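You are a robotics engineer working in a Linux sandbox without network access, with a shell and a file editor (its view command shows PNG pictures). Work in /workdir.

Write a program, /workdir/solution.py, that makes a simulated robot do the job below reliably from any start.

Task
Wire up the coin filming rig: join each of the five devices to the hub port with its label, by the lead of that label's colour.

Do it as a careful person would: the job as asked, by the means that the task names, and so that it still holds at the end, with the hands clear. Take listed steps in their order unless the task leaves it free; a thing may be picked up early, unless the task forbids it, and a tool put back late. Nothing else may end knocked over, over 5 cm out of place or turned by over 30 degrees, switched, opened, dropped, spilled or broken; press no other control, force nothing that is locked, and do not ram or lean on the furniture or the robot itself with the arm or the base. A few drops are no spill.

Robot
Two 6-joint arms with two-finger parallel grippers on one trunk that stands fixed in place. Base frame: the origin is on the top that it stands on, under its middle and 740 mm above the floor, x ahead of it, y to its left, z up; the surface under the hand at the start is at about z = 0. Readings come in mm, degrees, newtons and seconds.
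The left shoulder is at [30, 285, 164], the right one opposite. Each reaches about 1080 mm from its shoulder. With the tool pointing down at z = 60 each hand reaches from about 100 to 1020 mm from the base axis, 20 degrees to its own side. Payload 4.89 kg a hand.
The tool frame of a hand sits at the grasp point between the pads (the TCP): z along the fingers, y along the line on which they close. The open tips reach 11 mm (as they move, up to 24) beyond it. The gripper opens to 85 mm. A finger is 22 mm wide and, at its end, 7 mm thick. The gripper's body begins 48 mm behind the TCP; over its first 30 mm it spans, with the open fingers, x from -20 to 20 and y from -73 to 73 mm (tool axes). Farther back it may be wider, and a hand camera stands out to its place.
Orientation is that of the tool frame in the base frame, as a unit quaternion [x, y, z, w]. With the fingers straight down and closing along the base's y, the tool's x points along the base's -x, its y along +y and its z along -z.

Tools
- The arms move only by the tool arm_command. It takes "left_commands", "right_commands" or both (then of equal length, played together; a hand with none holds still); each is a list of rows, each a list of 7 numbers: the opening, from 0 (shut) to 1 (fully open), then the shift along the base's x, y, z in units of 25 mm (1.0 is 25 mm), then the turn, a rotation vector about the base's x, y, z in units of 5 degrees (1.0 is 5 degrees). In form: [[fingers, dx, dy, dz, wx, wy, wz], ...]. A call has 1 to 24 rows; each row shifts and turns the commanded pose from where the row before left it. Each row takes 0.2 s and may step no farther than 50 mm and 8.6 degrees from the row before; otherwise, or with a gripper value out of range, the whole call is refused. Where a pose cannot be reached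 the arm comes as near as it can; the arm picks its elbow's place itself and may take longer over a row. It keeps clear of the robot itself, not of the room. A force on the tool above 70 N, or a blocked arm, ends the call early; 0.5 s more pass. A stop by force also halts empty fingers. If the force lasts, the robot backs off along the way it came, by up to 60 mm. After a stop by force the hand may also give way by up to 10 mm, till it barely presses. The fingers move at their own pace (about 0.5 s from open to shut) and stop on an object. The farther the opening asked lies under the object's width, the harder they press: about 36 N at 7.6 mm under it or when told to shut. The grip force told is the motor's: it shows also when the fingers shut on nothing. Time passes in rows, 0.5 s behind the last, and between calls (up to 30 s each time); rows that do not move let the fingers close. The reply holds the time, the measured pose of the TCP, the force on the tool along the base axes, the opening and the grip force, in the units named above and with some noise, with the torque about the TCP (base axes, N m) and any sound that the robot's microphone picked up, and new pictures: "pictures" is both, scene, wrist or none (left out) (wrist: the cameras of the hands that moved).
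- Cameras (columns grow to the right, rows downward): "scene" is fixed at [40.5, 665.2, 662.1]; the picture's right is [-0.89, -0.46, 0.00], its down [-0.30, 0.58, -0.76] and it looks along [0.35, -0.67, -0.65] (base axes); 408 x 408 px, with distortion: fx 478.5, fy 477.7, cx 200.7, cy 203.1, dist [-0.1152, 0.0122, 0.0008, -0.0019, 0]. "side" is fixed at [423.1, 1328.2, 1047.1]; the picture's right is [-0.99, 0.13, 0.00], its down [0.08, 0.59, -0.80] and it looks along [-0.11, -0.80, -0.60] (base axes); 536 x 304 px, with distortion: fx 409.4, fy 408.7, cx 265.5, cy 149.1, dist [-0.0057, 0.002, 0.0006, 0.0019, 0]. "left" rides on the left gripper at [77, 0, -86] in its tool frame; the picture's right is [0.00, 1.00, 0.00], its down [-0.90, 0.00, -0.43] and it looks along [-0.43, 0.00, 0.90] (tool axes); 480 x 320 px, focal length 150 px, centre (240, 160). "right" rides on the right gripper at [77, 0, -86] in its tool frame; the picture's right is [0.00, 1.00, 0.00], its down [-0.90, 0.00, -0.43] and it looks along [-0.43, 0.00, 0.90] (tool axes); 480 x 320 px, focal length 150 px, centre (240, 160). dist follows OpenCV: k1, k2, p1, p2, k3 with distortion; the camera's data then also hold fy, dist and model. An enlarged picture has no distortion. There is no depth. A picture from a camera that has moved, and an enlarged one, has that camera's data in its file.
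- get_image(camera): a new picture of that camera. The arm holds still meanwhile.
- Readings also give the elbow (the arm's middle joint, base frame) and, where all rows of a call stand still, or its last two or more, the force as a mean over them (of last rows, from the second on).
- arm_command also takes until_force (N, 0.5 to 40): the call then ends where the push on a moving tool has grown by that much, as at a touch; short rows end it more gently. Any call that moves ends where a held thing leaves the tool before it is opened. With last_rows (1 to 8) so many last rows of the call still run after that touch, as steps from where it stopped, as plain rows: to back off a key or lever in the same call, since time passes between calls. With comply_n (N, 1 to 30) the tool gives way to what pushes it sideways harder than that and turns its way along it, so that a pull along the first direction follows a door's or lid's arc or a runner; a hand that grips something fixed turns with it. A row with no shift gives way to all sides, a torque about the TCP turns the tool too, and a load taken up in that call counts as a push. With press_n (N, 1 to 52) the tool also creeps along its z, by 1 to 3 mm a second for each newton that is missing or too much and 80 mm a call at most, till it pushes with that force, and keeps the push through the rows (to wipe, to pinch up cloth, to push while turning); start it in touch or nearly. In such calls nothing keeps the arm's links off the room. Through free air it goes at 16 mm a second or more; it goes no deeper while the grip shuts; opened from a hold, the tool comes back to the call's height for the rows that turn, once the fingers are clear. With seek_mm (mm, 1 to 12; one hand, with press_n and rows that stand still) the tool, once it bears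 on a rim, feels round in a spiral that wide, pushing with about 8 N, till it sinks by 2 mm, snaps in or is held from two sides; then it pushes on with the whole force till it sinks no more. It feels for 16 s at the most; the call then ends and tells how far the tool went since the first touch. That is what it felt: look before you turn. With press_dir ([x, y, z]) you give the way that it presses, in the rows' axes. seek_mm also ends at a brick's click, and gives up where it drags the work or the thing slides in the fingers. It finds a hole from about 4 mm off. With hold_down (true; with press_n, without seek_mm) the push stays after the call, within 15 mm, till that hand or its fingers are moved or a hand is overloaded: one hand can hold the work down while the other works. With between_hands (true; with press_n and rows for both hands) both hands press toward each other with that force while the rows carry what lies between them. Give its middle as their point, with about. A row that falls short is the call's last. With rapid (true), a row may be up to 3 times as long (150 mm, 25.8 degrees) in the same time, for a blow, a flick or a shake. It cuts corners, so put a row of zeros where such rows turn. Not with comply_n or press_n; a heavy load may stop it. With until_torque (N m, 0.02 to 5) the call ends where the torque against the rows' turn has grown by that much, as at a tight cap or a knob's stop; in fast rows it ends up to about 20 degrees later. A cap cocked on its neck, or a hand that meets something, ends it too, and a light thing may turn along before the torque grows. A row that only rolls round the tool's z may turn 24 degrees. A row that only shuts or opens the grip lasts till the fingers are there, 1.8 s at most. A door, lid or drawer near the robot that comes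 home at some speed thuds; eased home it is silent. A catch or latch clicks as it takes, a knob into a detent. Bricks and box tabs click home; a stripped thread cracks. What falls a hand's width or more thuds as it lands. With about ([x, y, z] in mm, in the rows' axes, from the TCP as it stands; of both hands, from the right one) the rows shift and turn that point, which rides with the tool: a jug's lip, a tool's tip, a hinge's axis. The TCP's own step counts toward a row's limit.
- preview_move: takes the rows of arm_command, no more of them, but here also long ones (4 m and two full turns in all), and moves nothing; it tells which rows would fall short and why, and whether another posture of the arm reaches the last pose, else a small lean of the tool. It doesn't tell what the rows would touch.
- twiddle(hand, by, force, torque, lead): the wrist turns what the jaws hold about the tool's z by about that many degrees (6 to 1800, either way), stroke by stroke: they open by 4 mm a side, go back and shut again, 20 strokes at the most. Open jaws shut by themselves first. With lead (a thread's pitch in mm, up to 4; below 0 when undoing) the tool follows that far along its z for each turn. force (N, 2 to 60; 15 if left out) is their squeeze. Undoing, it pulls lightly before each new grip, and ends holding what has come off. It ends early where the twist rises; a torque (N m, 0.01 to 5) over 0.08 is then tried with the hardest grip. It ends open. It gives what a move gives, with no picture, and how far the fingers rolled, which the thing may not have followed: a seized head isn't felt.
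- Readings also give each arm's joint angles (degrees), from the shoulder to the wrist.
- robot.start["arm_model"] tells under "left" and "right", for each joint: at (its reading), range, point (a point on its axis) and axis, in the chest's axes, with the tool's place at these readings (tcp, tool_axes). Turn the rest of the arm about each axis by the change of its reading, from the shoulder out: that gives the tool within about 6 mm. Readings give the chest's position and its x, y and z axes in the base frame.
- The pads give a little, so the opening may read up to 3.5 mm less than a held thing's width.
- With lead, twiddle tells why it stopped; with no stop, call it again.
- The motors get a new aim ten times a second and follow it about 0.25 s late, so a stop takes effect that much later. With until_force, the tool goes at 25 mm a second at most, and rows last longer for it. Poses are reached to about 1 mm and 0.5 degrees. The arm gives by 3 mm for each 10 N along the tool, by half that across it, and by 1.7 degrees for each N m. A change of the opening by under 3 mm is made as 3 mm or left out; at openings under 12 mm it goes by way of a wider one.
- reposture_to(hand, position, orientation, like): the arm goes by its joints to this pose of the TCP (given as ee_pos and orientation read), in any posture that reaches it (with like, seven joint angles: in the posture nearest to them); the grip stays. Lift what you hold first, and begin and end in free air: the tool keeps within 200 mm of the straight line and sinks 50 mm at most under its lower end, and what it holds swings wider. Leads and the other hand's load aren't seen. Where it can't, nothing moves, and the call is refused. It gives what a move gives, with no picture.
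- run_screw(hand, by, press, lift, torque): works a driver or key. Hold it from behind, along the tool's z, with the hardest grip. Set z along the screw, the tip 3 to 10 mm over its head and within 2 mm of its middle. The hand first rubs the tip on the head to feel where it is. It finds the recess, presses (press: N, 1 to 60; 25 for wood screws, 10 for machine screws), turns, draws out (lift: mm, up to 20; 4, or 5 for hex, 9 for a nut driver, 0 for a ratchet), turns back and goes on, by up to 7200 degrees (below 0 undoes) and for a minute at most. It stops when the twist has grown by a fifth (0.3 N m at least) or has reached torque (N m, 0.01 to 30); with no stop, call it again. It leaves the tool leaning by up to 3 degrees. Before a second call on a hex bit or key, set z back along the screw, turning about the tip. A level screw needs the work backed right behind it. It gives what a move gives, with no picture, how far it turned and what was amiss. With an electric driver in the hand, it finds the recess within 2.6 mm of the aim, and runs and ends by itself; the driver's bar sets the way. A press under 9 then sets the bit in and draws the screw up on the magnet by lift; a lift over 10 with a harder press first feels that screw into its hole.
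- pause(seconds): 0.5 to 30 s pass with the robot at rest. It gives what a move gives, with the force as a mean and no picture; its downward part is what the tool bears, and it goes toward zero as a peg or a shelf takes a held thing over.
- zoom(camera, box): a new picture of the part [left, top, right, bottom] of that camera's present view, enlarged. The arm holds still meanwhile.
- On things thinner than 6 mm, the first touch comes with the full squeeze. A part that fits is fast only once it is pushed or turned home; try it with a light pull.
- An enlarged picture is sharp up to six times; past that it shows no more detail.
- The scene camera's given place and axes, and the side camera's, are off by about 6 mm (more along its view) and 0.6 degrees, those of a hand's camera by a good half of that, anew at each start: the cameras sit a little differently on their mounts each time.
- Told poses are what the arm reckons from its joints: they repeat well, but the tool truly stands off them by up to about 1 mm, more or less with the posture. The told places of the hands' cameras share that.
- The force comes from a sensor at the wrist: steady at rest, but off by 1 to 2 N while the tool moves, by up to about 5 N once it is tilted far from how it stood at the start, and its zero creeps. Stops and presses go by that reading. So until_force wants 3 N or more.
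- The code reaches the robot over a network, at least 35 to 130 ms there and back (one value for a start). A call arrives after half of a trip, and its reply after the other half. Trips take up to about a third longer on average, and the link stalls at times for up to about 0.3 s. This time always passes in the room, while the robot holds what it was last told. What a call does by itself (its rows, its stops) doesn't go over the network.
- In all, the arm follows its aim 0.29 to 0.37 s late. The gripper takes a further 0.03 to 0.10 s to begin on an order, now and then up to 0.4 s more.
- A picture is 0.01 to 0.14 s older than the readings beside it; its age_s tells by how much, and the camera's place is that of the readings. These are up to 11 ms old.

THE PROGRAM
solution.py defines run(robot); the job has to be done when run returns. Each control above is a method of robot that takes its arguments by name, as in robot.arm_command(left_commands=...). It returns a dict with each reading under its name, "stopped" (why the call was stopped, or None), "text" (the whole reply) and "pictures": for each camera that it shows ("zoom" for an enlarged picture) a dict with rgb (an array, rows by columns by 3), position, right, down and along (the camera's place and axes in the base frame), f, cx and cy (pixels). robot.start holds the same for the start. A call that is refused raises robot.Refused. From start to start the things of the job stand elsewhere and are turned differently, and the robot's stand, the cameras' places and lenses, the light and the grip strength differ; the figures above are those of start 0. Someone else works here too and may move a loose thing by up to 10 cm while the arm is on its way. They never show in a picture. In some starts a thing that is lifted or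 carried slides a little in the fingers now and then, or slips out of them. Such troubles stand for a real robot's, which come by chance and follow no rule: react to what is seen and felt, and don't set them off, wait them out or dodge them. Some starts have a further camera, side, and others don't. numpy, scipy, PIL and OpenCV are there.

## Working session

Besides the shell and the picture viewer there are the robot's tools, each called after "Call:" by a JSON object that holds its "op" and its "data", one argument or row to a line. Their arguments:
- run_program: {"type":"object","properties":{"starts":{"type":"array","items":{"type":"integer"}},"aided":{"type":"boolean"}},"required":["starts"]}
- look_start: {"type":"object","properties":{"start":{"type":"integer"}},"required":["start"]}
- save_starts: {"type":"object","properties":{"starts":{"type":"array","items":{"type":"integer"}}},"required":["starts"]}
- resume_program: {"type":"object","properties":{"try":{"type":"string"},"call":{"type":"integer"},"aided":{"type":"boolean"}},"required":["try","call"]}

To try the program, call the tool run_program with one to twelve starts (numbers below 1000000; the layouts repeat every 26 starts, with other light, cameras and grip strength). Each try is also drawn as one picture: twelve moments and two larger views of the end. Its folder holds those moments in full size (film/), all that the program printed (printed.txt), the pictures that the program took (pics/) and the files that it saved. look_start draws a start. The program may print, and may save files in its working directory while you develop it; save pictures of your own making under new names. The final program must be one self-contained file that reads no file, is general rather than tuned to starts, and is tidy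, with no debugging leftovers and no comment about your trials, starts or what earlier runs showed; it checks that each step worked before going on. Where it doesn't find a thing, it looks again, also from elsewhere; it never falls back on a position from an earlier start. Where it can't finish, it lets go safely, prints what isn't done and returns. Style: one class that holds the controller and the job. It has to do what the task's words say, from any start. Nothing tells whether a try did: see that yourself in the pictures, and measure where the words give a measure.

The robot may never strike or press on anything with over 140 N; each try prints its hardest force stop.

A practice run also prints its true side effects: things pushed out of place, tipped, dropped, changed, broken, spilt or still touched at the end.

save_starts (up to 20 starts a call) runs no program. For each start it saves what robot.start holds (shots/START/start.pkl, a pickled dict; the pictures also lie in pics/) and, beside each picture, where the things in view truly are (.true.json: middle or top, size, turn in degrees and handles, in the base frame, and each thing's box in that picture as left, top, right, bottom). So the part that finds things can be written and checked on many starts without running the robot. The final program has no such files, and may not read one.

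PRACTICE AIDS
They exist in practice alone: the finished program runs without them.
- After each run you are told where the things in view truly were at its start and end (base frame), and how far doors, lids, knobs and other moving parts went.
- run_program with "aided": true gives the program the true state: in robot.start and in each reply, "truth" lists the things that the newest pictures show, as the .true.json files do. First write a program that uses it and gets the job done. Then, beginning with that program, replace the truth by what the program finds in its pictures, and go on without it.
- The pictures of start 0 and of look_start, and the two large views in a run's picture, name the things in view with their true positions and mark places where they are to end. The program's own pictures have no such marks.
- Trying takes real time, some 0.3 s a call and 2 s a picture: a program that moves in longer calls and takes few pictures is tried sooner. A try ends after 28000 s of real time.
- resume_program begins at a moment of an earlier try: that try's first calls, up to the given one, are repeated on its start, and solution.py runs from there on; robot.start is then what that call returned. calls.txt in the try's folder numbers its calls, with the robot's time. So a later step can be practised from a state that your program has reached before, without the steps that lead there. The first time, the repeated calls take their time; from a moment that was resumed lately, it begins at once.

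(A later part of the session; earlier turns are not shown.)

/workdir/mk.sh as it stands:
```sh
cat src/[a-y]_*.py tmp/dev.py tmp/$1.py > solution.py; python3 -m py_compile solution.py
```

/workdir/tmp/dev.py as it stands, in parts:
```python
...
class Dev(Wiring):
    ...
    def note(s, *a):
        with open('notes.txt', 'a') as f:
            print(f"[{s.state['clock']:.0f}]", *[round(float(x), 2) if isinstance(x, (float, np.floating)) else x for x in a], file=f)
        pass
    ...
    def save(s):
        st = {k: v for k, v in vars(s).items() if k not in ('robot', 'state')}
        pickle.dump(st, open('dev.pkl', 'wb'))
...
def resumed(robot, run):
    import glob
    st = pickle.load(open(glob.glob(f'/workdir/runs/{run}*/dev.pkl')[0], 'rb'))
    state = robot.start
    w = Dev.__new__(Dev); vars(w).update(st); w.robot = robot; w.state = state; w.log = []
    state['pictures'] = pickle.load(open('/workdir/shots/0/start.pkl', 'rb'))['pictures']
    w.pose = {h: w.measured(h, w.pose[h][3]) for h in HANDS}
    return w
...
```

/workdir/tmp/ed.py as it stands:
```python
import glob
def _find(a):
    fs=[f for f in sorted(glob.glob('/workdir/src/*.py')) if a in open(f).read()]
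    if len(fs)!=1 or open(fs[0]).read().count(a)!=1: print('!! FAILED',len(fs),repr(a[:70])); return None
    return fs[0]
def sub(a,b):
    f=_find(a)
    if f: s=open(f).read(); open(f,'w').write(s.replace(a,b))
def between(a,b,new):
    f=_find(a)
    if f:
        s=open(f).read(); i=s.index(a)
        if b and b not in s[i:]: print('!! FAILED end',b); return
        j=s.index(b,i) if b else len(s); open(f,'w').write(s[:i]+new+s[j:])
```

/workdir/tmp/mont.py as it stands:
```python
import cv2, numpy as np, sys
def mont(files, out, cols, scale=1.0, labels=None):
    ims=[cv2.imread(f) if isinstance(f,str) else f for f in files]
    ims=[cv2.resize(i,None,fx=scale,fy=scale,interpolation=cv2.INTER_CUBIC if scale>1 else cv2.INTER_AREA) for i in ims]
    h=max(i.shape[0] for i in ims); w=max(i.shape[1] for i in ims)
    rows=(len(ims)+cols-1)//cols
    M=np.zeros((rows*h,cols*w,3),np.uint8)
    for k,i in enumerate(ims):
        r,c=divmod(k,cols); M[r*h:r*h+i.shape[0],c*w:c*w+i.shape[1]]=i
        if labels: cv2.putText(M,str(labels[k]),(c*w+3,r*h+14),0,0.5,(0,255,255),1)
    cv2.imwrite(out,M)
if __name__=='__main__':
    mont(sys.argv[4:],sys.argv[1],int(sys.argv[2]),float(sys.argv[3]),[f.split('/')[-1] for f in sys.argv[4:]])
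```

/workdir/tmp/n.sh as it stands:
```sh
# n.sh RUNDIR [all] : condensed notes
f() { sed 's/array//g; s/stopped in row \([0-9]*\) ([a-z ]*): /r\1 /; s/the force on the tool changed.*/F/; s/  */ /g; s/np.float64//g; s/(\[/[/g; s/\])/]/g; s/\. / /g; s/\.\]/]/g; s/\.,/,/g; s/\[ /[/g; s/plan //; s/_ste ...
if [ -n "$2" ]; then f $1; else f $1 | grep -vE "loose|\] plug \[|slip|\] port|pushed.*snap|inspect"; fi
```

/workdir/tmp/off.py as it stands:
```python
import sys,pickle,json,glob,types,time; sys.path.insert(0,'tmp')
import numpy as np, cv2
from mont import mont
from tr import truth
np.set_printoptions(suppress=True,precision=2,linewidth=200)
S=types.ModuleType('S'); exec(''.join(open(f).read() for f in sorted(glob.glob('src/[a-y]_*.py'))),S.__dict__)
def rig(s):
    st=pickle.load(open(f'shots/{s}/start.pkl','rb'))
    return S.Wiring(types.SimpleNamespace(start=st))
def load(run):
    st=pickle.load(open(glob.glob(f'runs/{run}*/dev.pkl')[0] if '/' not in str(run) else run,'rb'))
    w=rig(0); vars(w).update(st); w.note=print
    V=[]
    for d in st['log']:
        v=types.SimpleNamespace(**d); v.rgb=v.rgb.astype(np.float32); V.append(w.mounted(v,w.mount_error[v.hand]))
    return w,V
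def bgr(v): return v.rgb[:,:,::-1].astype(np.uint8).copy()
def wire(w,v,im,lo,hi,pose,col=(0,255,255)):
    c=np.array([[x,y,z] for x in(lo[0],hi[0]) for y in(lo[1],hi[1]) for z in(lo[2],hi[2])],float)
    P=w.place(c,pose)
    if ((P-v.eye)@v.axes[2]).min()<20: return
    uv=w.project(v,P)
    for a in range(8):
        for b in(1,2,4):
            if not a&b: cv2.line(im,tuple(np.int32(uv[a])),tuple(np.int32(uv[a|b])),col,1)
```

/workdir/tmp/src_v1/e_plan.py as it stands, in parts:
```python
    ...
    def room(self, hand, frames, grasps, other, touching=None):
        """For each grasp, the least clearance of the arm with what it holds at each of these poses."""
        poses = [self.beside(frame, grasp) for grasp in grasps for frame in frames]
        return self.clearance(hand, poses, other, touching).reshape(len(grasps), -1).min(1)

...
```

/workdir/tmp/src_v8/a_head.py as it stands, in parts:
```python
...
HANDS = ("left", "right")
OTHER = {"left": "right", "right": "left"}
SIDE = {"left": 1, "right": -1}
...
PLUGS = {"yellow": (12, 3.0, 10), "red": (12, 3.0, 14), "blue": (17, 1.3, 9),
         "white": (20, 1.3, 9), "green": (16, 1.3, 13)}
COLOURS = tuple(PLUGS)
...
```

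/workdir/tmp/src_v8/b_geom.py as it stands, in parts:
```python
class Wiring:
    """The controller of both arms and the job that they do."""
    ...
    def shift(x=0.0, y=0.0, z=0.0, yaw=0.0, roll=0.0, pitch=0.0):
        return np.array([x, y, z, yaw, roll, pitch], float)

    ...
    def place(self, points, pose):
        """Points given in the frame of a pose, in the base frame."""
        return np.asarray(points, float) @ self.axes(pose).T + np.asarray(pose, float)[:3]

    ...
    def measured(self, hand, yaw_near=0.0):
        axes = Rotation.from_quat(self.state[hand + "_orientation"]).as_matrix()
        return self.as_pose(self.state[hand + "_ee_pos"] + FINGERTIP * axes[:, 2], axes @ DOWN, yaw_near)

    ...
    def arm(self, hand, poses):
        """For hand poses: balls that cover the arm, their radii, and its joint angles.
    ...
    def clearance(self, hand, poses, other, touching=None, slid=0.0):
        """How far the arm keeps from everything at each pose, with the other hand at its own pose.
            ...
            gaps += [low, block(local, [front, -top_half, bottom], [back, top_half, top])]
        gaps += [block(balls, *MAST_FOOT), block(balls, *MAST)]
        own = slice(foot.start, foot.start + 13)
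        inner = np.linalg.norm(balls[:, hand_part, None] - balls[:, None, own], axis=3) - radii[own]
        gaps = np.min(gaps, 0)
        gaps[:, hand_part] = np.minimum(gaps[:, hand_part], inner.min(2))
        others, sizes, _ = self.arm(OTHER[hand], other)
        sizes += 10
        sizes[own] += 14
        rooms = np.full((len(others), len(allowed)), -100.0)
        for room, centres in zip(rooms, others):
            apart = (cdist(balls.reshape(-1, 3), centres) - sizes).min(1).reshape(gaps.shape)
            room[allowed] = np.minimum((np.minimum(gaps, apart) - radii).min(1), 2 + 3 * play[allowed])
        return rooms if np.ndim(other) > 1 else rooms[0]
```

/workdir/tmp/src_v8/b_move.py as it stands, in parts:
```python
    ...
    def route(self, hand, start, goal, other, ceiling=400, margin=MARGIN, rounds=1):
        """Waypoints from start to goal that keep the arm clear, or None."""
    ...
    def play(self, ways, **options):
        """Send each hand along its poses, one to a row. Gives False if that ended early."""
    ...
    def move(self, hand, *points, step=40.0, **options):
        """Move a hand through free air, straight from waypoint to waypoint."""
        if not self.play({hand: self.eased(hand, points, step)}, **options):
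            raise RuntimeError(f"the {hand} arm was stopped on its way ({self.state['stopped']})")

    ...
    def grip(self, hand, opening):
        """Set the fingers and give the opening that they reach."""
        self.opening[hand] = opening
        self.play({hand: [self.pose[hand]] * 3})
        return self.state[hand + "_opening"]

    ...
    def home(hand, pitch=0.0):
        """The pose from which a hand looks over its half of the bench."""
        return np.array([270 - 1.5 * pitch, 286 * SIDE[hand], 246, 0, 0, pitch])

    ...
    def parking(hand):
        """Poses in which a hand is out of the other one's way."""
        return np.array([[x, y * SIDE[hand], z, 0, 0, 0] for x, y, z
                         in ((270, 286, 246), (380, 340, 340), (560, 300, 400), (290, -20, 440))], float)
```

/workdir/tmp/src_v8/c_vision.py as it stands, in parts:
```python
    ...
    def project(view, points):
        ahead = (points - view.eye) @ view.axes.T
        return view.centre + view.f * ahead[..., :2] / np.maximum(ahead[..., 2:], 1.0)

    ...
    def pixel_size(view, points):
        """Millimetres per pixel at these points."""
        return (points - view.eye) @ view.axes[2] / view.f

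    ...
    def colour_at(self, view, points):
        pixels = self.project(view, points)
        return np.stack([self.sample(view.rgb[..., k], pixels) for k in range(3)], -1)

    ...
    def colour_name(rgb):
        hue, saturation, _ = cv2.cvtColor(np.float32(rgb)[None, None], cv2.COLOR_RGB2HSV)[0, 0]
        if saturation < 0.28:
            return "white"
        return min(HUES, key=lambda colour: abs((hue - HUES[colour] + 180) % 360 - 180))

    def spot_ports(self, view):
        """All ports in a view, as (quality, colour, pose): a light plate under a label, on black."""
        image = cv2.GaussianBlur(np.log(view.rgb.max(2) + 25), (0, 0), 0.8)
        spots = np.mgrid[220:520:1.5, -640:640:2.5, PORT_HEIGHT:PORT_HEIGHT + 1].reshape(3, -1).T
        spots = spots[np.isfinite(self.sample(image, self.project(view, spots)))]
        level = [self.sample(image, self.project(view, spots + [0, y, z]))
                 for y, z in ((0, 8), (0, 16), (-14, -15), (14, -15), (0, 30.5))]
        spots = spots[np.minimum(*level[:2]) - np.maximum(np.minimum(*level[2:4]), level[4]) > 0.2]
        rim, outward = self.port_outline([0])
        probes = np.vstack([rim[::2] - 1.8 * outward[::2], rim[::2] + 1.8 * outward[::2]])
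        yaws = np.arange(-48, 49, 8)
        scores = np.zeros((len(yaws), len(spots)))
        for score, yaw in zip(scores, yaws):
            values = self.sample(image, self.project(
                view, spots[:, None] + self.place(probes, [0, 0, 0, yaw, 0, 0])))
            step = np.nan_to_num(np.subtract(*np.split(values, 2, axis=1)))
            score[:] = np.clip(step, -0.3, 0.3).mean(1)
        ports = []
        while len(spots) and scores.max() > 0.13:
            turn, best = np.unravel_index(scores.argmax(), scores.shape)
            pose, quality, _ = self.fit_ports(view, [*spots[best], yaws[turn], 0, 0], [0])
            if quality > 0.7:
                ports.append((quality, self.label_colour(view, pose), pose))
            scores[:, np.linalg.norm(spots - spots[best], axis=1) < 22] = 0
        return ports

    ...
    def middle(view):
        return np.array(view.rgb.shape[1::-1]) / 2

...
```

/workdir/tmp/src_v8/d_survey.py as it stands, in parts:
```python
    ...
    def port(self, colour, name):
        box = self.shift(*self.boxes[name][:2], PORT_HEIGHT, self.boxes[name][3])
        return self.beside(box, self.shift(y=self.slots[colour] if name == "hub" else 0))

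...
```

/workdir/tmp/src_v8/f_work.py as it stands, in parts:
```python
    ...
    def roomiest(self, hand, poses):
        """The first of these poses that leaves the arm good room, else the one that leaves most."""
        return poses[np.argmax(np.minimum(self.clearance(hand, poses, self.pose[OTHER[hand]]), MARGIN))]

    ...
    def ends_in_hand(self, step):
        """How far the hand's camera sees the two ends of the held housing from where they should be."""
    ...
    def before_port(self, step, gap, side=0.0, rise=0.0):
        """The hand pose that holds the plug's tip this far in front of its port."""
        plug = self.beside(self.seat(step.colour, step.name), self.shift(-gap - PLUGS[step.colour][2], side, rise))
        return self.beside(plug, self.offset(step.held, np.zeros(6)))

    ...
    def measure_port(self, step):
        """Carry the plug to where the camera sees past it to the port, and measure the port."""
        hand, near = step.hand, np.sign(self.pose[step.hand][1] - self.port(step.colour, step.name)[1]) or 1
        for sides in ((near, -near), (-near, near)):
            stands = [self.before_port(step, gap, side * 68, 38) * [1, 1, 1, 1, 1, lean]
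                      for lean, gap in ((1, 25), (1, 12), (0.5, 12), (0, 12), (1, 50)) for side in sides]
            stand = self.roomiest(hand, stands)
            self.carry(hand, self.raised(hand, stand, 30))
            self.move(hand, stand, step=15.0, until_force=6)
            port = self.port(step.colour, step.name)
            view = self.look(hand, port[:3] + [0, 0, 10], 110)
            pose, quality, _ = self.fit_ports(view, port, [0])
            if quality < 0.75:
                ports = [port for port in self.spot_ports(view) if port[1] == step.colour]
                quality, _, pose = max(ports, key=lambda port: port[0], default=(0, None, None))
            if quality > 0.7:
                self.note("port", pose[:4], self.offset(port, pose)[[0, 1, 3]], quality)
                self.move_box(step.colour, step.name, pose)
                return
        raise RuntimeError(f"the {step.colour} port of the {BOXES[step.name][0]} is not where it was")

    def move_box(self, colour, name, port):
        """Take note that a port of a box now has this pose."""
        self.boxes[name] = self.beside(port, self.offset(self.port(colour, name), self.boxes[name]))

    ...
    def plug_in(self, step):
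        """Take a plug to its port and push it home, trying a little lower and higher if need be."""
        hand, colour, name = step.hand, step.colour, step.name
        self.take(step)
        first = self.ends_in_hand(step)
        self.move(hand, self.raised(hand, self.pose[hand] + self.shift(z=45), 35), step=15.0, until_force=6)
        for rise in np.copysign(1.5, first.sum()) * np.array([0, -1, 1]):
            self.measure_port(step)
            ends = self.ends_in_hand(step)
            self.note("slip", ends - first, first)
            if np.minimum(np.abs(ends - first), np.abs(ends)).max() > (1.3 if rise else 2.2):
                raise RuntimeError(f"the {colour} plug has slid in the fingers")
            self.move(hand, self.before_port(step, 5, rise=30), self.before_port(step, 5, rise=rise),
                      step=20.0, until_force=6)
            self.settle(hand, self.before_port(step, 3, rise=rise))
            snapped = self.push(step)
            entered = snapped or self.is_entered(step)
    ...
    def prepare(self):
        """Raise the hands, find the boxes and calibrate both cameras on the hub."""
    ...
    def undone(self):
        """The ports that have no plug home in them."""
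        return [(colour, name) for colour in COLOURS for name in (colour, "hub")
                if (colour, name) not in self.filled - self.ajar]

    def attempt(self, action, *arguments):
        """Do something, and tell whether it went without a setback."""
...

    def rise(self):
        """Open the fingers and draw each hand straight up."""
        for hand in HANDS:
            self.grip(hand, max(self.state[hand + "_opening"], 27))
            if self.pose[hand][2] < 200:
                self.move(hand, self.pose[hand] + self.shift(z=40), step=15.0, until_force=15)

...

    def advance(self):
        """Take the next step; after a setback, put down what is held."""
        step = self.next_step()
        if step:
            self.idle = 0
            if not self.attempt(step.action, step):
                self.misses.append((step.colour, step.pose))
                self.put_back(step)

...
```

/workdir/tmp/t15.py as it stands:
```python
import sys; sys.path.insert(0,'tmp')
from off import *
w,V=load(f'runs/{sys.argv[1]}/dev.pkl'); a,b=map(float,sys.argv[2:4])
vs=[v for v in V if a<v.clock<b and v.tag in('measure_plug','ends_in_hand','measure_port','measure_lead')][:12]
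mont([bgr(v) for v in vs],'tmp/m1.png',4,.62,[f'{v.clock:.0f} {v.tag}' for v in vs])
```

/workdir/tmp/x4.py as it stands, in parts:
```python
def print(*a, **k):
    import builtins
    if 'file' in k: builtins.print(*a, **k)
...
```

View /workdir/tmp/m1.png

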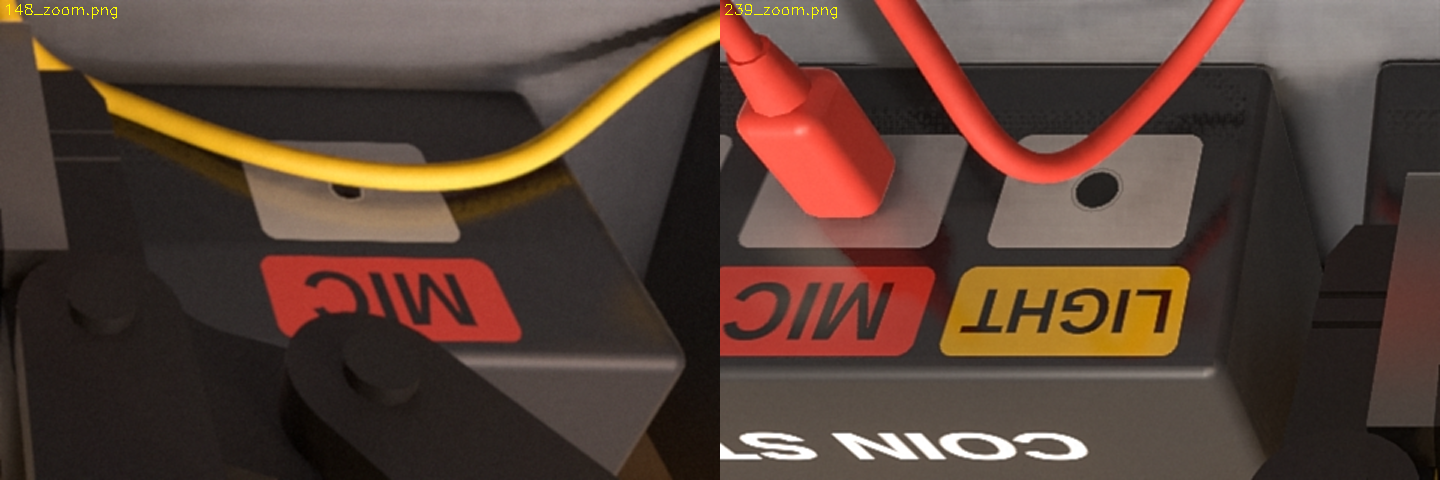

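```bash
cd /workdir; ls runs/*/dev.pkl | wc -l; du -sh runs; cat > tmp/t22.py <<'E'
import sys; sys.path.insert(0,'tmp')
from off import *
out=[]
for f in sorted(glob.glob('runs/04[04]_*/dev.pkl')+glob.glob('runs/037_*/dev.pkl')):
    w,V=load(f)
    for v in V:
        if v.tag!='measure_port': continue
        # port: where the middle ray meets z=36
        d=np.r_[(w.middle(v)-v.centre)/v.f,1]@v.axes; P=v.eye+d*(36-v.eye[2])/d[2]
        ports=w.spot_ports(v)
        if not ports: print(f,v.clock,'none'); continue
        q,c,p=min(ports,key=lambda p:np.linalg.norm(p[2][:2]-P[:2]))
        out.append((f.split('/')[1],v.clock,c,p,q,dict(vars(v),rgb=v.rgb.astype(np.uint8))))
    print(f,len(out),flush=True)
pickle.dump(out,open('tmp/portviews.pkl','wb'))
E
time python3 tmp/t22.py | tail -20
```

```text
95
16G	runs
runs/040_start277/dev.pkl 61
runs/040_start279/dev.pkl 71
runs/040_start286/dev.pkl 81
runs/040_start288/dev.pkl 97
runs/040_start290/dev.pkl 107
runs/040_start292/dev.pkl 117
runs/040_start296/dev.pkl 127
runs/044_start105/dev.pkl 137
runs/044_start27/dev.pkl 152
runs/044_start324/dev.pkl 163
runs/044_start325/dev.pkl 174
runs/044_start326/dev.pkl 184
runs/044_start327/dev.pkl 194
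runs/044_start328/dev.pkl 206
runs/044_start329/dev.pkl 216
runs/044_start330/dev.pkl 598.5 none
runs/044_start330/dev.pkl 228
runs/044_start331/dev.pkl 238
runs/044_start53/dev.pkl 248
runs/044_start79/dev.pkl 258
real	0m23.013s
user	0m17.879s
sys	0m4.792s
```

```bash
cd /workdir; sed -n 455,500p runs/045_start337/calls.txt | cut -c1-120 | tr '\n' ';'; echo; cat runs/045_start337/pics/239_zoom.json; ls shots | tr '\n' ' '
```

```text
455 634.7 s zoom;456 634.9 s zoom;457 640.0 s arm_command;458 641.4 s arm_command;459 642.8 s arm_command;460 645.1 s arm_command;461 646.5 s arm_command;462 648.9 s arm_command;463 650.2 s arm_command;464 655.6 s arm_command;465 658.0 s arm_command;466 660.6 s arm_command;467 663.2 s arm_command;468 663.3 s zoom;469 663.4 s zoom;470 663.5 s zoom;471 663.6 s zoom;472 664.2 s zoom;473 664.3 s zoom;474 664.4 s zoom;475 664.5 s zoom;476 668.4 s arm_command;477 672.5 s arm_command;478 672.6 s zoom;479 675.0 s arm_command;480 675.1 s zoom;481 676.7 s arm_command;482 678.1 s arm_command;483 680.1 s arm_command;484 681.7 s arm_command;485 681.8 s zoom;486 686.0 s arm_command;487 691.3 s arm_command;488 693.5 s arm_command;489 693.6 s zoom;490 693.7 s zoom;491 698.9 s arm_command;492 700.2 s arm_command;493 701.6 s arm_command;494 706.0 s arm_command;495 708.0 s arm_command;496 710.6 s arm_command;497 715.4 s arm_command;498 718.4 s arm_command;499 720.2 s arm_command;500 720.3 s zoom;
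{"position": [247.1, 102.9, 133.5], "right": [-0.0056, 1.0, 0.0011], "down": [0.6407, 0.0027, 0.7677], "along": [0.7677, 0.005, -0.6407], "f": 829.0, "cx": 535.2, "cy": 0.0, "age_s": 0.043}0 1 10 11 12 13 14 15 16 17 18 19 2 20 21 22 23 24 25 3 313 4 5 6 7 8 9 
```

```bash
cd /workdir; df -h . | tail -1; cat > tmp/t23.py <<'E'
import sys; sys.path.insert(0,'tmp')
from off import *
out=pickle.load(open('tmp/portviews.pkl','rb'))
w=rig(0)
# the two known cases, from their files
for run,n in (('042_start313',148),('045_start337',239)):
    j=json.load(open(f'runs/{run}/pics/{n}_zoom.json')); rgb=cv2.imread(f'runs/{run}/pics/{n}_zoom.png')[:,:,::-1]
    v=types.SimpleNamespace(hand='left',rgb=rgb.astype(np.float32),eye=np.array(j['position']),axes=np.array([j['right'],j['down'],j['along']]),f=j['f'],centre=np.array([j['cx'],j['cy']]))
    d=np.r_[(w.middle(v)-v.centre)/v.f,1]@v.axes; P=v.eye+d*(36-v.eye[2])/d[2]
    q,c,p=min(w.spot_ports(v),key=lambda p:np.linalg.norm(p[2][:2]-P[:2]))
    out.append((run,n,c,p,q,dict(vars(v),rgb=rgb)))
res=[]
for run,clock,c,p,q,d in out:
    v=types.SimpleNamespace(**d); v.rgb=v.rgb.astype(np.float32)
    half=S.PLUGS[c][0]/2+1
    spots=np.mgrid[0:1,-half:half+.1:1,-9:7:1].reshape(3,-1).T
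    rim=np.array([[0,y,z] for y in range(-13,14,2) for z in (7,8,9)]+[[0,y,z] for y in (-13,13) for z in range(-8,8,2)])
    plate=np.median(np.nan_to_num(w.colour_at(v,w.place(rim,p))),0)+1
    tint=np.nan_to_num(w.colour_at(v,w.place(spots,p)))/plate
    col=np.mean(np.ptp(tint,axis=1)>0.7); br=np.mean(tint.min(1)>1.35)
    res.append((col,br,run,clock,c,p,v))
res.sort(key=lambda r:-max(r[0],r[1]))
for r in res[:24]: print(round(r[0],2),round(r[1],2),*r[2:5])
def crop(r):
    v,p=r[6],r[5]; u=w.project(v,p[:3]); s=300/(70/w.pixel_size(v,p[:3]))
    return cv2.warpAffine(bgr(v),np.float32([[s,0,150-s*u[0]],[0,s,120-s*u[1]]]),(300,240))[::-1,::-1].copy()
mont([crop(r) for r in res[:20]],'tmp/m1.png',5,1,[f'{r[2][4:]} {r[3]:.0f} {r[0]:.2f} {r[1]:.2f}' for r in res[:20]])
E
python3 tmp/t23.py
```

```text
/dev/vda        252G   18G   65G  22% /
0.37 0.0 044_start105 476.6 yellow
0.34 0.0 042_start313 148 red
0.25 0.0 044_start53 482.9 yellow
0.25 0.0 040_start296 405.5 blue
0.18 0.0 045_start337 239 yellow
0.0 0.0 040_start272 77.1 red
0.0 0.0 040_start272 120.9 red
0.0 0.0 040_start272 168.8 white
0.0 0.0 040_start272 214.6 white
0.0 0.0 040_start272 267.7 green
0.0 0.0 040_start272 350.7 green
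0.0 0.0 040_start272 403.5 blue
0.0 0.0 040_start272 450.6 blue
0.0 0.0 040_start272 497.1 yellow
0.0 0.0 040_start272 746.5 yellow
0.0 0.0 040_start273 74.0 red
0.0 0.0 040_start273 119.1 red
0.0 0.0 040_start273 198.3 white
0.0 0.0 040_start273 245.8 white
0.0 0.0 040_start273 299.1 green
0.0 0.0 040_start273 344.4 green
0.0 0.0 040_start273 396.0 blue
0.0 0.0 040_start273 533.8 blue
0.0 0.0 040_start273 589.1 yellow
```

View /workdir/tmp/m1.png

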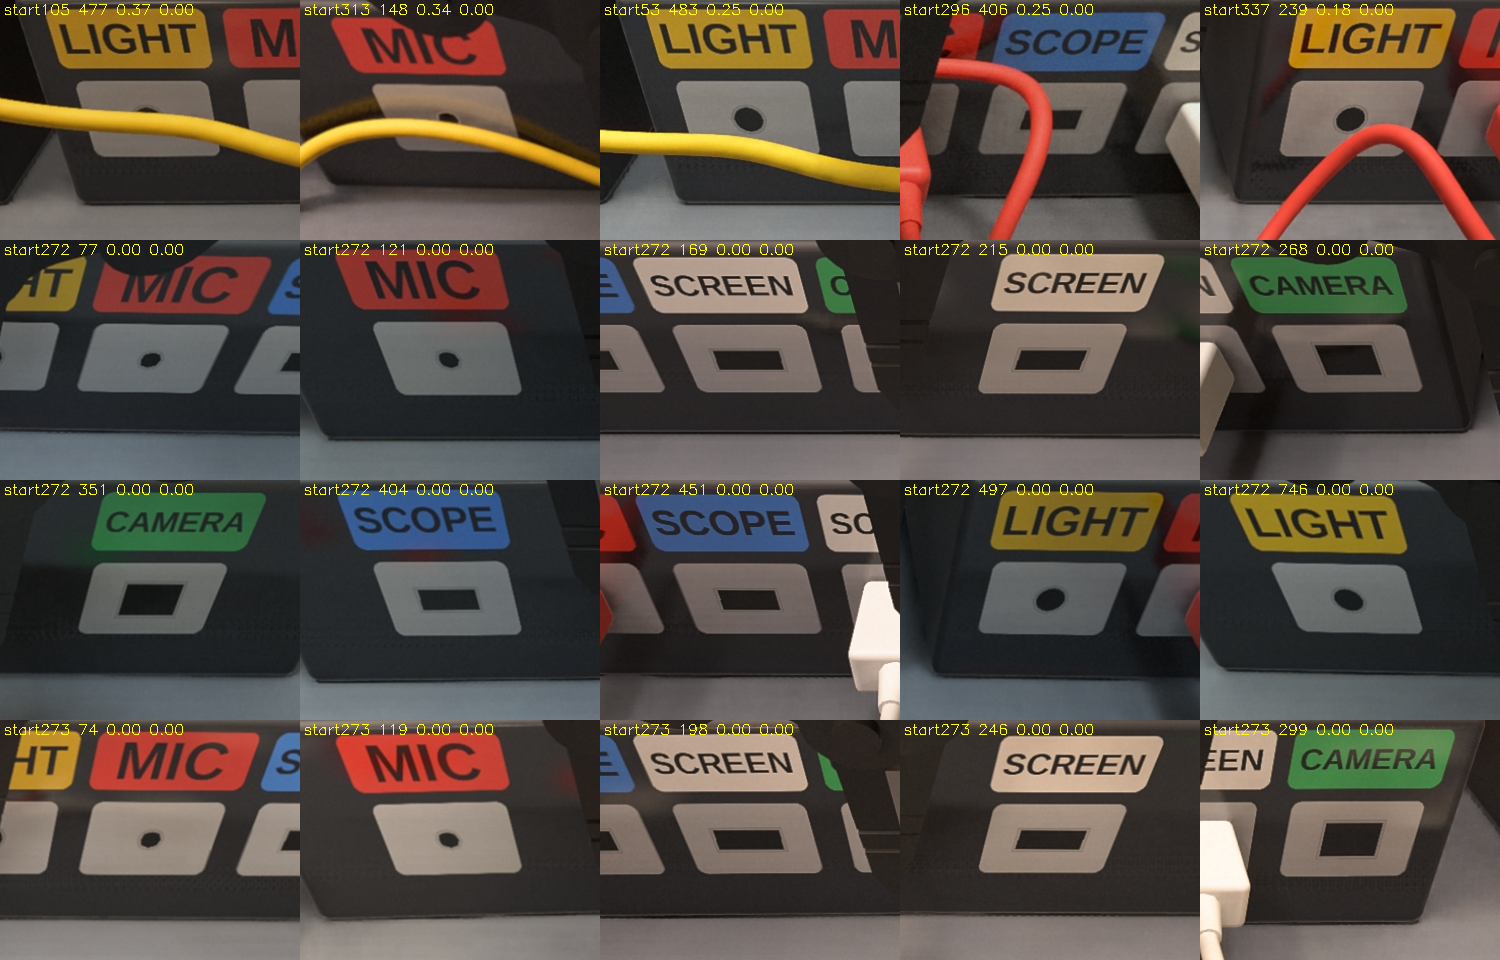

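```bash
cd /workdir; python3 - <<'E'
import pickle,sys; sys.path.insert(0,'tmp')
from off import *
st=pickle.load(open('runs/046_start350/state.pkl','rb'))
for k,v in st.items():
    if k!='text' and k!='arm_model': print(k,v)
w=rig(0); w.state=st
P={h:w.measured(h) for h in S.HANDS}; print(P)
for h in S.HANDS:
    b,r,j=w.arm(h,P[h]); o,ro,_=w.arm(S.OTHER[h],P[S.OTHER[h]])
    D=S.cdist(b[0],o[0])-r[:,None]-ro; i,k=np.unravel_index(D.argmin(),D.shape); print(h,D.min(),i,k,b[0][i],o[0][k],r[i],ro[k])
E
```

```text
stopped None
clock 471.0
left_ee_pos [289.7, -18.8, 463.7]
left_orientation [0.001, 1.0, 0.002, 0.006]
left_wrist_force [0.5, 0.5, -0.6]
left_moment [-0.07, 0.07, -0.02]
left_opening 18.8
left_finger_force 0.1
left_joint angles [47.0, 0.3, 0.0, 72.4, 73.0, 90.7, 46.9]
left_elbow [57.0, 413.0, 589.1]
right_ee_pos [366.8, 377.5, 106.8]
right_orientation [-0.107, 0.98, 0.016, 0.168]
right_wrist_force [-1.2, -0.7, -1.1]
right_moment [0.06, -0.23, -0.02]
right_opening 12.0
right_finger_force 34.9
right_joint angles [64.2, 51.1, 0.0, 56.3, 119.5, 105.3, 50.1]
right_elbow [197.1, -119.2, 431.0]
right hand out of reach, approached as far as the arm can row 1 (row 1: the arm would meet the other arm; short by 14.0 mm and 6.0 degrees)
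right joints allow a turn about the tool's z of [120.0, -220.0]
chest position [0.0, 0.1, 163.9]
chest axes [[1.0, 0.0, 0.0], [0.0, 1.0, 0.0], [0.0, 0.0, 1.0]]
{'left': array([289.98, -18.71, 440.1 ,  -0.11,   0.23,  -0.69]), 'right': array([374.49, 379.09,  84.54,  12.42,  -0.26, -19.43])}
left 15.04462170274779 0 39 [289.82 -31.75 451.65] [237.99 -34.8  401.7 ] 11 46
right 15.04462170274779 39 0 [237.99 -34.8  401.7 ] [289.82 -31.75 451.65] 46 11
```

Call:
{"op": "save_starts", "data": {
  "starts": [337,350]
}}

```text
shots/337: start.pkl, pics/000_scene.true.json, pics/000_right.true.json, pics/000_left.true.json, pics/000_side.true.json
shots/350: start.pkl, pics/000_scene.true.json, pics/000_right.true.json, pics/000_left.true.json, pics/000_side.true.json
```

```bash
cd /workdir; cat > tmp/t24.py <<'E'
import sys; sys.path.insert(0,'tmp')
from off import *
w,V=load('runs/044_start324/dev.pkl')
rng=np.random.default_rng(0)
for hand in S.HANDS:
    s=S.SIDE[hand]
    P=np.c_[rng.uniform(200,400,1500),-s*rng.uniform(250,480,1500),rng.uniform(0,140,1500),rng.uniform(-40,40,1500),np.zeros(1500),rng.uniform(-25,0,1500)]
    far=np.array([270,-s*900,246,0,0,0.])
    b,r,j=w.arm(hand,P)
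    ok=np.isfinite(j).all(1); P=P[ok]; b=b[ok]
    print(hand,len(P))
    for park in [(290,-20,440),(290,-20,480),(290,-20,520),(330,-20,480),(330,-20,520),(330,-60,480),(380,-20,480),(380,-20,520),(380,-60,520),(290,-60,500),(330,20,520),(330,-20,560)]:
        p=np.array([park[0],-s*park[1],park[2],0,0,0.])
        o,ro,jo=w.arm(S.OTHER[hand],p)
        gap=np.array([(S.cdist(x,o[0])-r[:,None]-ro).min() for x in b])
        own=w.clearance(S.OTHER[hand],p,w.home(hand))[0]
        way=w.route(S.OTHER[hand],w.home(S.OTHER[hand]),p,w.home(hand),400,18,1)
        print(park,'own',round(own),'way',None if way is None else len(way),'share>35',np.mean(gap>35).round(2),'share>15',np.mean(gap>15).round(2),jo[0].round())
E
python3 tmp/t24.py
```

```text
left 1375
(290, -20, 440) own 103 way 1 share>35 0.25 share>15 0.52 [47.  1. 72. 73. 90. 47.]
(290, -20, 480) own 103 way 1 share>35 0.53 share>15 0.76 [47.  3. 64. 66. 90. 47.]
(290, -20, 520) own 103 way 1 share>35 0.72 share>15 0.84 [47.  5. 54. 60. 90. 47.]
(330, -20, 480) own 103 way 1 share>35 0.67 share>15 0.82 [43.  5. 61. 66. 90. 43.]
(330, -20, 520) own 103 way 1 share>35 0.73 share>15 0.84 [43.  8. 51. 59. 90. 43.]
(330, -60, 480) own 103 way 1 share>35 0.68 share>15 0.82 [47. 11. 55. 65. 90. 47.]
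(380, -20, 480) own 103 way 1 share>35 0.72 share>15 0.83 [40. 10. 56. 66. 90. 40.]
(380, -20, 520) own 102 way 1 share>35 0.72 share>15 0.83 [40. 13. 45. 58. 90. 40.]
(380, -60, 520) own 78 way 1 share>35 0.71 share>15 0.81 [43. 19. 37. 56. 90. 43.]
(290, -60, 500) own 103 way 1 share>35 0.63 share>15 0.82 [50.  9. 53. 62. 90. 50.]
(330, 20, 520) own 103 way 1 share>35 0.74 share>15 0.83 [40.  3. 56. 60. 90. 40.]
(330, -20, 560) own 80 way 1 share>35 0.73 share>15 0.83 [43. 13. 38. 51. 90. 43.]
right 1371
(290, -20, 440) own 103 way 1 share>35 0.24 share>15 0.54 [47.  1. 72. 73. 90. 47.]
(290, -20, 480) own 103 way 1 share>35 0.54 share>15 0.76 [47.  3. 64. 66. 90. 47.]
(290, -20, 520) own 103 way 1 share>35 0.71 share>15 0.82 [47.  5. 54. 60. 90. 47.]
(330, -20, 480) own 103 way 1 share>35 0.65 share>15 0.8 [43.  5. 61. 66. 90. 43.]
(330, -20, 520) own 103 way 1 share>35 0.72 share>15 0.82 [43.  8. 51. 59. 90. 43.]
(330, -60, 480) own 103 way 1 share>35 0.66 share>15 0.81 [47. 11. 55. 65. 90. 47.]
(380, -20, 480) own 103 way 1 share>35 0.71 share>15 0.81 [40. 10. 56. 66. 90. 40.]
(380, -20, 520) own 102 way 1 share>35 0.71 share>15 0.81 [40. 13. 45. 58. 90. 40.]
(380, -60, 520) own 78 way 1 share>35 0.7 share>15 0.8 [43. 19. 37. 56. 90. 43.]
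(290, -60, 500) own 103 way 1 share>35 0.62 share>15 0.8 [50.  9. 53. 62. 90. 50.]
(330, 20, 520) own 103 way 1 share>35 0.72 share>15 0.82 [40.  3. 56. 60. 90. 40.]
(330, -20, 560) own 80 way 1 share>35 0.72 share>15 0.82 [43. 13. 38. 51. 90. 43.]
```

```bash
cd /workdir; cat > tmp/p.py <<'E'
from ed import *
sub("(560, 300, 400), (290, -20, 440))], float)","(560, 300, 400), (330, -20, 510))], float)")
sub("""        sizes[own] += 14
""","""        sizes[own] += 14
        sizes[:4] += 12
""")
between('''    def rise(self):''','''    def advance(self):''','''    def back_off(self, hand):
        """Open the fingers and draw a hand up, to where its arm has most room."""
        self.grip(hand, max(self.state[hand + "_opening"], 27))
        here = self.pose[hand]
        spread = min(abs(here[2]) / 8, 30)
        places = here + self.random.normal(self.shift(z=40), self.shift(spread, spread, spread), (30, 6))
        rooms = self.clearance(hand, places, self.pose[OTHER[hand]])
        self.move(hand, places[rooms.argmax()], step=15.0, until_force=15)

    def clear_hands(self):
        """Bring both hands up and away from the rig."""
        for _ in range(3):
            if self.attempt(self.go_home):
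                return
            for hand in sorted(HANDS, key=lambda hand: -self.pose[hand][2]):
                self.attempt(self.back_off, hand)

''')
sub('''    def spot_ports(self, view):''','''    def lead_across(self, view, colour, port):
        """The spots of a port's plate, under a plug of this colour, over which another lead shows."""
        half = PLUGS[colour][0] // 2 + 1
        spots = np.mgrid[0:1, -half:half + 1, -9:7].reshape(3, -1).T
        rim = np.mgrid[0:1, -13:14, 7:10].reshape(3, -1).T
        plate = np.median(np.nan_to_num(self.colour_at(view, self.place(rim, port))), 0)
        tints = np.nan_to_num(self.colour_at(view, self.place(spots, port))) / (plate + 1)
        marked = (np.ptp(tints, axis=1) > 0.7) | (tints.min(1) > 1.35)
        foreign = marked.mean() > 0.06 and self.colour_name(np.median(tints[marked], 0)) != colour
        return spots[marked & foreign]

    def spot_ports(self, view):''')
sub('''        """Carry the plug to where the camera sees past it to the port, and measure the port."""''',
'''        """Carry the plug to where the camera sees past it, measure the port, and tell where a lead crosses it."""''')
sub('''                self.move_box(step.colour, step.name, pose)
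                return
''','''                self.move_box(step.colour, step.name, pose)
                return self.lead_across(view, step.colour, pose)
''')
sub('''    def move_box(self, colour, name, port):''','''    def clear_port(self, step):
        """Measure the port, and wipe a lead that leans across it down with the plug's tip."""
        hand = step.hand
        for depth in (12, 16):
            spots = self.measure_port(step)
            self.note("across", len(spots))
            if len(spots) == 0:
                return
            side = np.clip(spots[spots[:, 2] >= spots[:, 2].max() - 1, 1].mean(), -5, 5)
            over, top, bottom = (self.before_port(step, gap, side, rise)
                                 for gap, rise in ((5, 30), (1.5, 16), (1.5, -depth)))
            self.move(hand, over, step=20.0, until_force=6)
            way = self.way([over, top, self.roomiest(hand, [bottom, (top + 3 * bottom) / 4])], 3.0)
            self.play({hand: way[1:]}, until_force=5)
            self.note("wiped", side, self.measured(hand) - bottom, self.state[hand + "_wrist_force"])
            self.move(hand, self.pose[hand] + over - self.before_port(step, 0, side, 28), over, step=15.0)
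        self.measure_port(step)

    def move_box(self, colour, name, port):''')
sub('''            self.measure_port(step)
            ends = self.ends_in_hand(step)''','''            self.clear_port(step)
            ends = self.ends_in_hand(step)''')
E
cd tmp && python3 p.py; cd ..; cat > tmp/x11.py <<'E'
def again(robot, start, missing, steps=3):
    w = resumed(robot, '030_start1'); w.t0 = time.time()
    w.filled = {(c, n) for c in COLOURS for n in (c, 'hub')} - missing; w.ajar = set(); w.misses = []; w.pressed = []; w.idle = 0
    w.heard = ''; w.random = np.random.default_rng(0); w.boxes = {}; w.slots = {}
    w.opening = {h: w.state[h + '_opening'] for h in HANDS}
    s = pickle.load(open(f'/workdir/shots/{start}/start.pkl', 'rb'))
    robot.start['pictures'] = s['pictures']
    fresh = Wiring(SimpleNamespace(start=s)); w.mount_place, w.mount_axes, w.mount_error = fresh.mount_place, fresh.mount_axes, fresh.mount_error
    w.calibrated = set()
    try:
        w.prepare(); w.in_doubt = False
        for _ in range(steps):
            w.idle += 1
            if not w.attempt(w.advance): w.clear_hands()
            if w.idle >= (4 if w.undone() or w.in_doubt else 1): break
        w.clear_hands(); w.note('filled', 10 - len(w.undone()))
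    finally: w.save()
def run(robot):
    again(robot, 337, {('yellow', 'hub')})
E
sh mk.sh x11; python3 - <<'E'
import re,glob,json
L=open('/workdir/runs/042_start313/calls.txt').read().splitlines()
z=[l for l in L if l.endswith('zoom')]
print(z[128:152])
E
ls runs/042_start313/pics | head -3; ls runs/045_start337/pics | grep -c png; grep -c zoom runs/045_start337/calls.txt
```

```text
['276 423.4 s zoom', '277 423.6 s zoom', '278 423.8 s zoom', '279 424.0 s zoom', '280 424.1 s zoom', '281 424.3 s zoom', '282 424.4 s zoom', '283 424.5 s zoom', '287 430.4 s zoom', '289 432.6 s zoom', '301 453.6 s zoom', '302 453.7 s zoom', '303 453.9 s zoom', '304 454.2 s zoom', '305 454.3 s zoom', '306 454.5 s zoom', '307 454.7 s zoom', '308 454.9 s zoom', '309 455.1 s zoom', '310 455.2 s zoom', '311 455.3 s zoom', '312 455.4 s zoom', '316 461.4 s zoom', '318 463.5 s zoom']
000_left.json
000_left.png
000_right.json
258
254
```

Call:
{"op": "resume_program", "data": {
  "try": "045_start337",
  "call": 467
}}

```text
start 337: the program ran to its end; ended at 933 s after 177 calls; force stops 0; side effects: none; picture: runs/048_start337/film.png
truly, at the start (base frame, mm): yellow lead middle [236.0, 186.0, 4.0]; yellow plug middle [203.0, 310.0, 6.0], turned 4.0 degrees; yellow plug middle [249.0, 313.0, 6.0], turned 5.0 degrees; red lead middle [349.0, 52.0, 3.0]; red plug middle [316.0, 177.0, 6.0], turned 5.0 degrees; red plug middle [361.0, 181.0, 6.0], turned 5.0 degrees; blue lead middle [199.0, 78.0, 3.0]; blue plug middle [148.0, -39.0, 6.0], turned 167.0 degrees; blue plug middle [193.0, -50.0, 6.0], turned 167.0 degrees; white lead middle [351.0, -138.0, 3.0]; white plug middle [323.0, -254.0, 6.0], turned 163.0 degrees; white plug middle [367.0, -268.0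, 6.0], turned 163.0 degrees; green lead middle [253.0, -334.0, 3.0]; green plug middle [221.0, -460.0, 6.0], turned 176.0 degrees; green plug middle [267.0, -463.0, 6.0], turned 176.0 degrees; video camera middle [443.0, -374.0, 110.0], turned -103.0 degrees
truly, at the end (base frame, mm): yellow lead middle [302.0, 184.0, 12.0]; yellow plug middle [402.0, 329.0, 26.0], turned -87.0 degrees; yellow plug middle [400.0, 37.0, 27.0], turned -94.0 degrees; red lead middle [369.0, 70.0, 15.0]; red plug middle [405.0, 220.0, 26.0], turned -89.0 degrees; red plug middle [405.0, -2.0, 26.0], turned -90.0 degrees; blue lead middle [282.0, 41.0, 11.0]; blue plug middle [402.0, -40.0, 25.0], turned -91.0 degrees; blue plug middle [402.0, 120.0, 26.0], turned -90.0 degrees; white lead middle [294.0, -193.0, 13.0]; white plug middle [403.0, -230.0, 26.0], turned -90.0 degrees; white plug middle [402.0, -79.0, 26.0], turned -89.0 degrees; green lead middle [294.0, -236.0, 13.0]; green plug middle [399.0, -379.0, 27.0], turned -98.0 degrees; green plug middle [404.0, -117.0, 26.0], turned -90.0 degrees; ring light middle [466.0, 330.0, 126.0], turned -90.0 degrees
```

```bash
cd /workdir; sh tmp/n.sh 048_start337 all | grep -v "inspect [rbwg]"; python3 tmp/t15.py 048_start337 700 1000
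```

```text
[716] {'h': [415 -41 1] 'b': [415 120 -1] 'w': [416 -230 1] 'r': [416 219 -1] 'y': [416 329 1] 'g': [394 -363 -13]} [416.49 -40.2 ] {left 'right'}
[732] shift yellow hub [413 21 9] 1.84 0.27 (5 left [0 0 0] [270 -286] [360 31 -26] [310 58 -19])
[742] blocked 0.1
[745] held 5.9 [0.58 -0 4.6 0 0 -0.17]
[761] inspect yellow hub 0.89 0.0 0.66 -0.02 0.02
[761] inspect yellow yellow 0.92 1.0 -0.45 1.05 0.95
[767] plug yellow hub [331 37 -59] 2.4 0.0 (12 left [0 0 -15] [270 -286] [331 37 -59] [388 35 0])
[774] loose [329.55 38.84 6.51 -60.64 -1.2 -0.44] 0.96
[774] plug [329.81 38.72 6.1 -60.57 -0 -0.06] 1.0
[780] held 12.1 [3.29 0 0.4 0 -0 14.67]
[790] port [415.13 34.55 26 -0.63] [-0.42 -0.5 -0.73] 0.92
[790] across 64
[798] wiped -5.0 [0.1 0.26 0.39 -0.06 -0.03 -0.04] [0.1 0.1 0.1]
[807] port [415.09 34.4 26 0.41] [-0.05 -0.16 1.04] 0.95
[807] across 29
[815] wiped 5.0 [-0.32 0.21 0.18 -0.18 -0.03 0.08] [-1.9 0.7 0.7]
[824] port [415.16 34.63 26 -0.63] [0.08 0.23 -1.03] 0.95
[824] slip [-0.01 0.18] [-0.03 -0.27]
[834] pushed [-0.01 0.81 -0.39 -0.4 0.13 0.53] [-2.6 1.1 -1.1]
[837] entered True 0.07 [-0.4 1.2 -0.7]
[844] pushed [2.26 0.71 -0.1 -0.6 0.37 1.93] snap [-2.7 -0.8 0.6]
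[851] plug green green [251 -271 -89] 2.4 0.03 (16 left [0 0 -11] [560 -300] [251 -271 -89] [365 -356 -13])
[862] loose [249.04 -271.66 6.12 -89.5 -1.57 3.88] 1.0
[862] plug [249.07 -271.53 6.11 -89.19 -0.29 1.52] 1.0
[869] held 16.0 [3.25 -0 2.28 0 0 11.01]
[880] port [393.7 -363.9 26 -13.55] [-0.83 -1 -0.29] 1.0
[880] across 0
[880] slip [0.06 -0.52] [-0.14 0.33]
[893] pushed [17.83 -3.58 -0.13 -0.1 -0.54 1 ] [7.0 -1.0 -0.5]
[896] entered True -0.19 [-0.4 0.0 -0.5]
[903] pushed [21.77 -8.16 0.13 0.13 -0.82 2.24] [-28.9 3.3 2.7]
[908] pushed [29.4 -19.07 0.44 5.95 -0.6 6.14] [-46.5 -1.9 1.7]
[915] entered True -0.28 [2.4 0.2 -0.4]
[916] stuck
[921] pushed [25.9 -13.02 0.2 5.15 -0.44 4.42] snap [-0.4 -0.7 -0.3]
[933] filled 10
```

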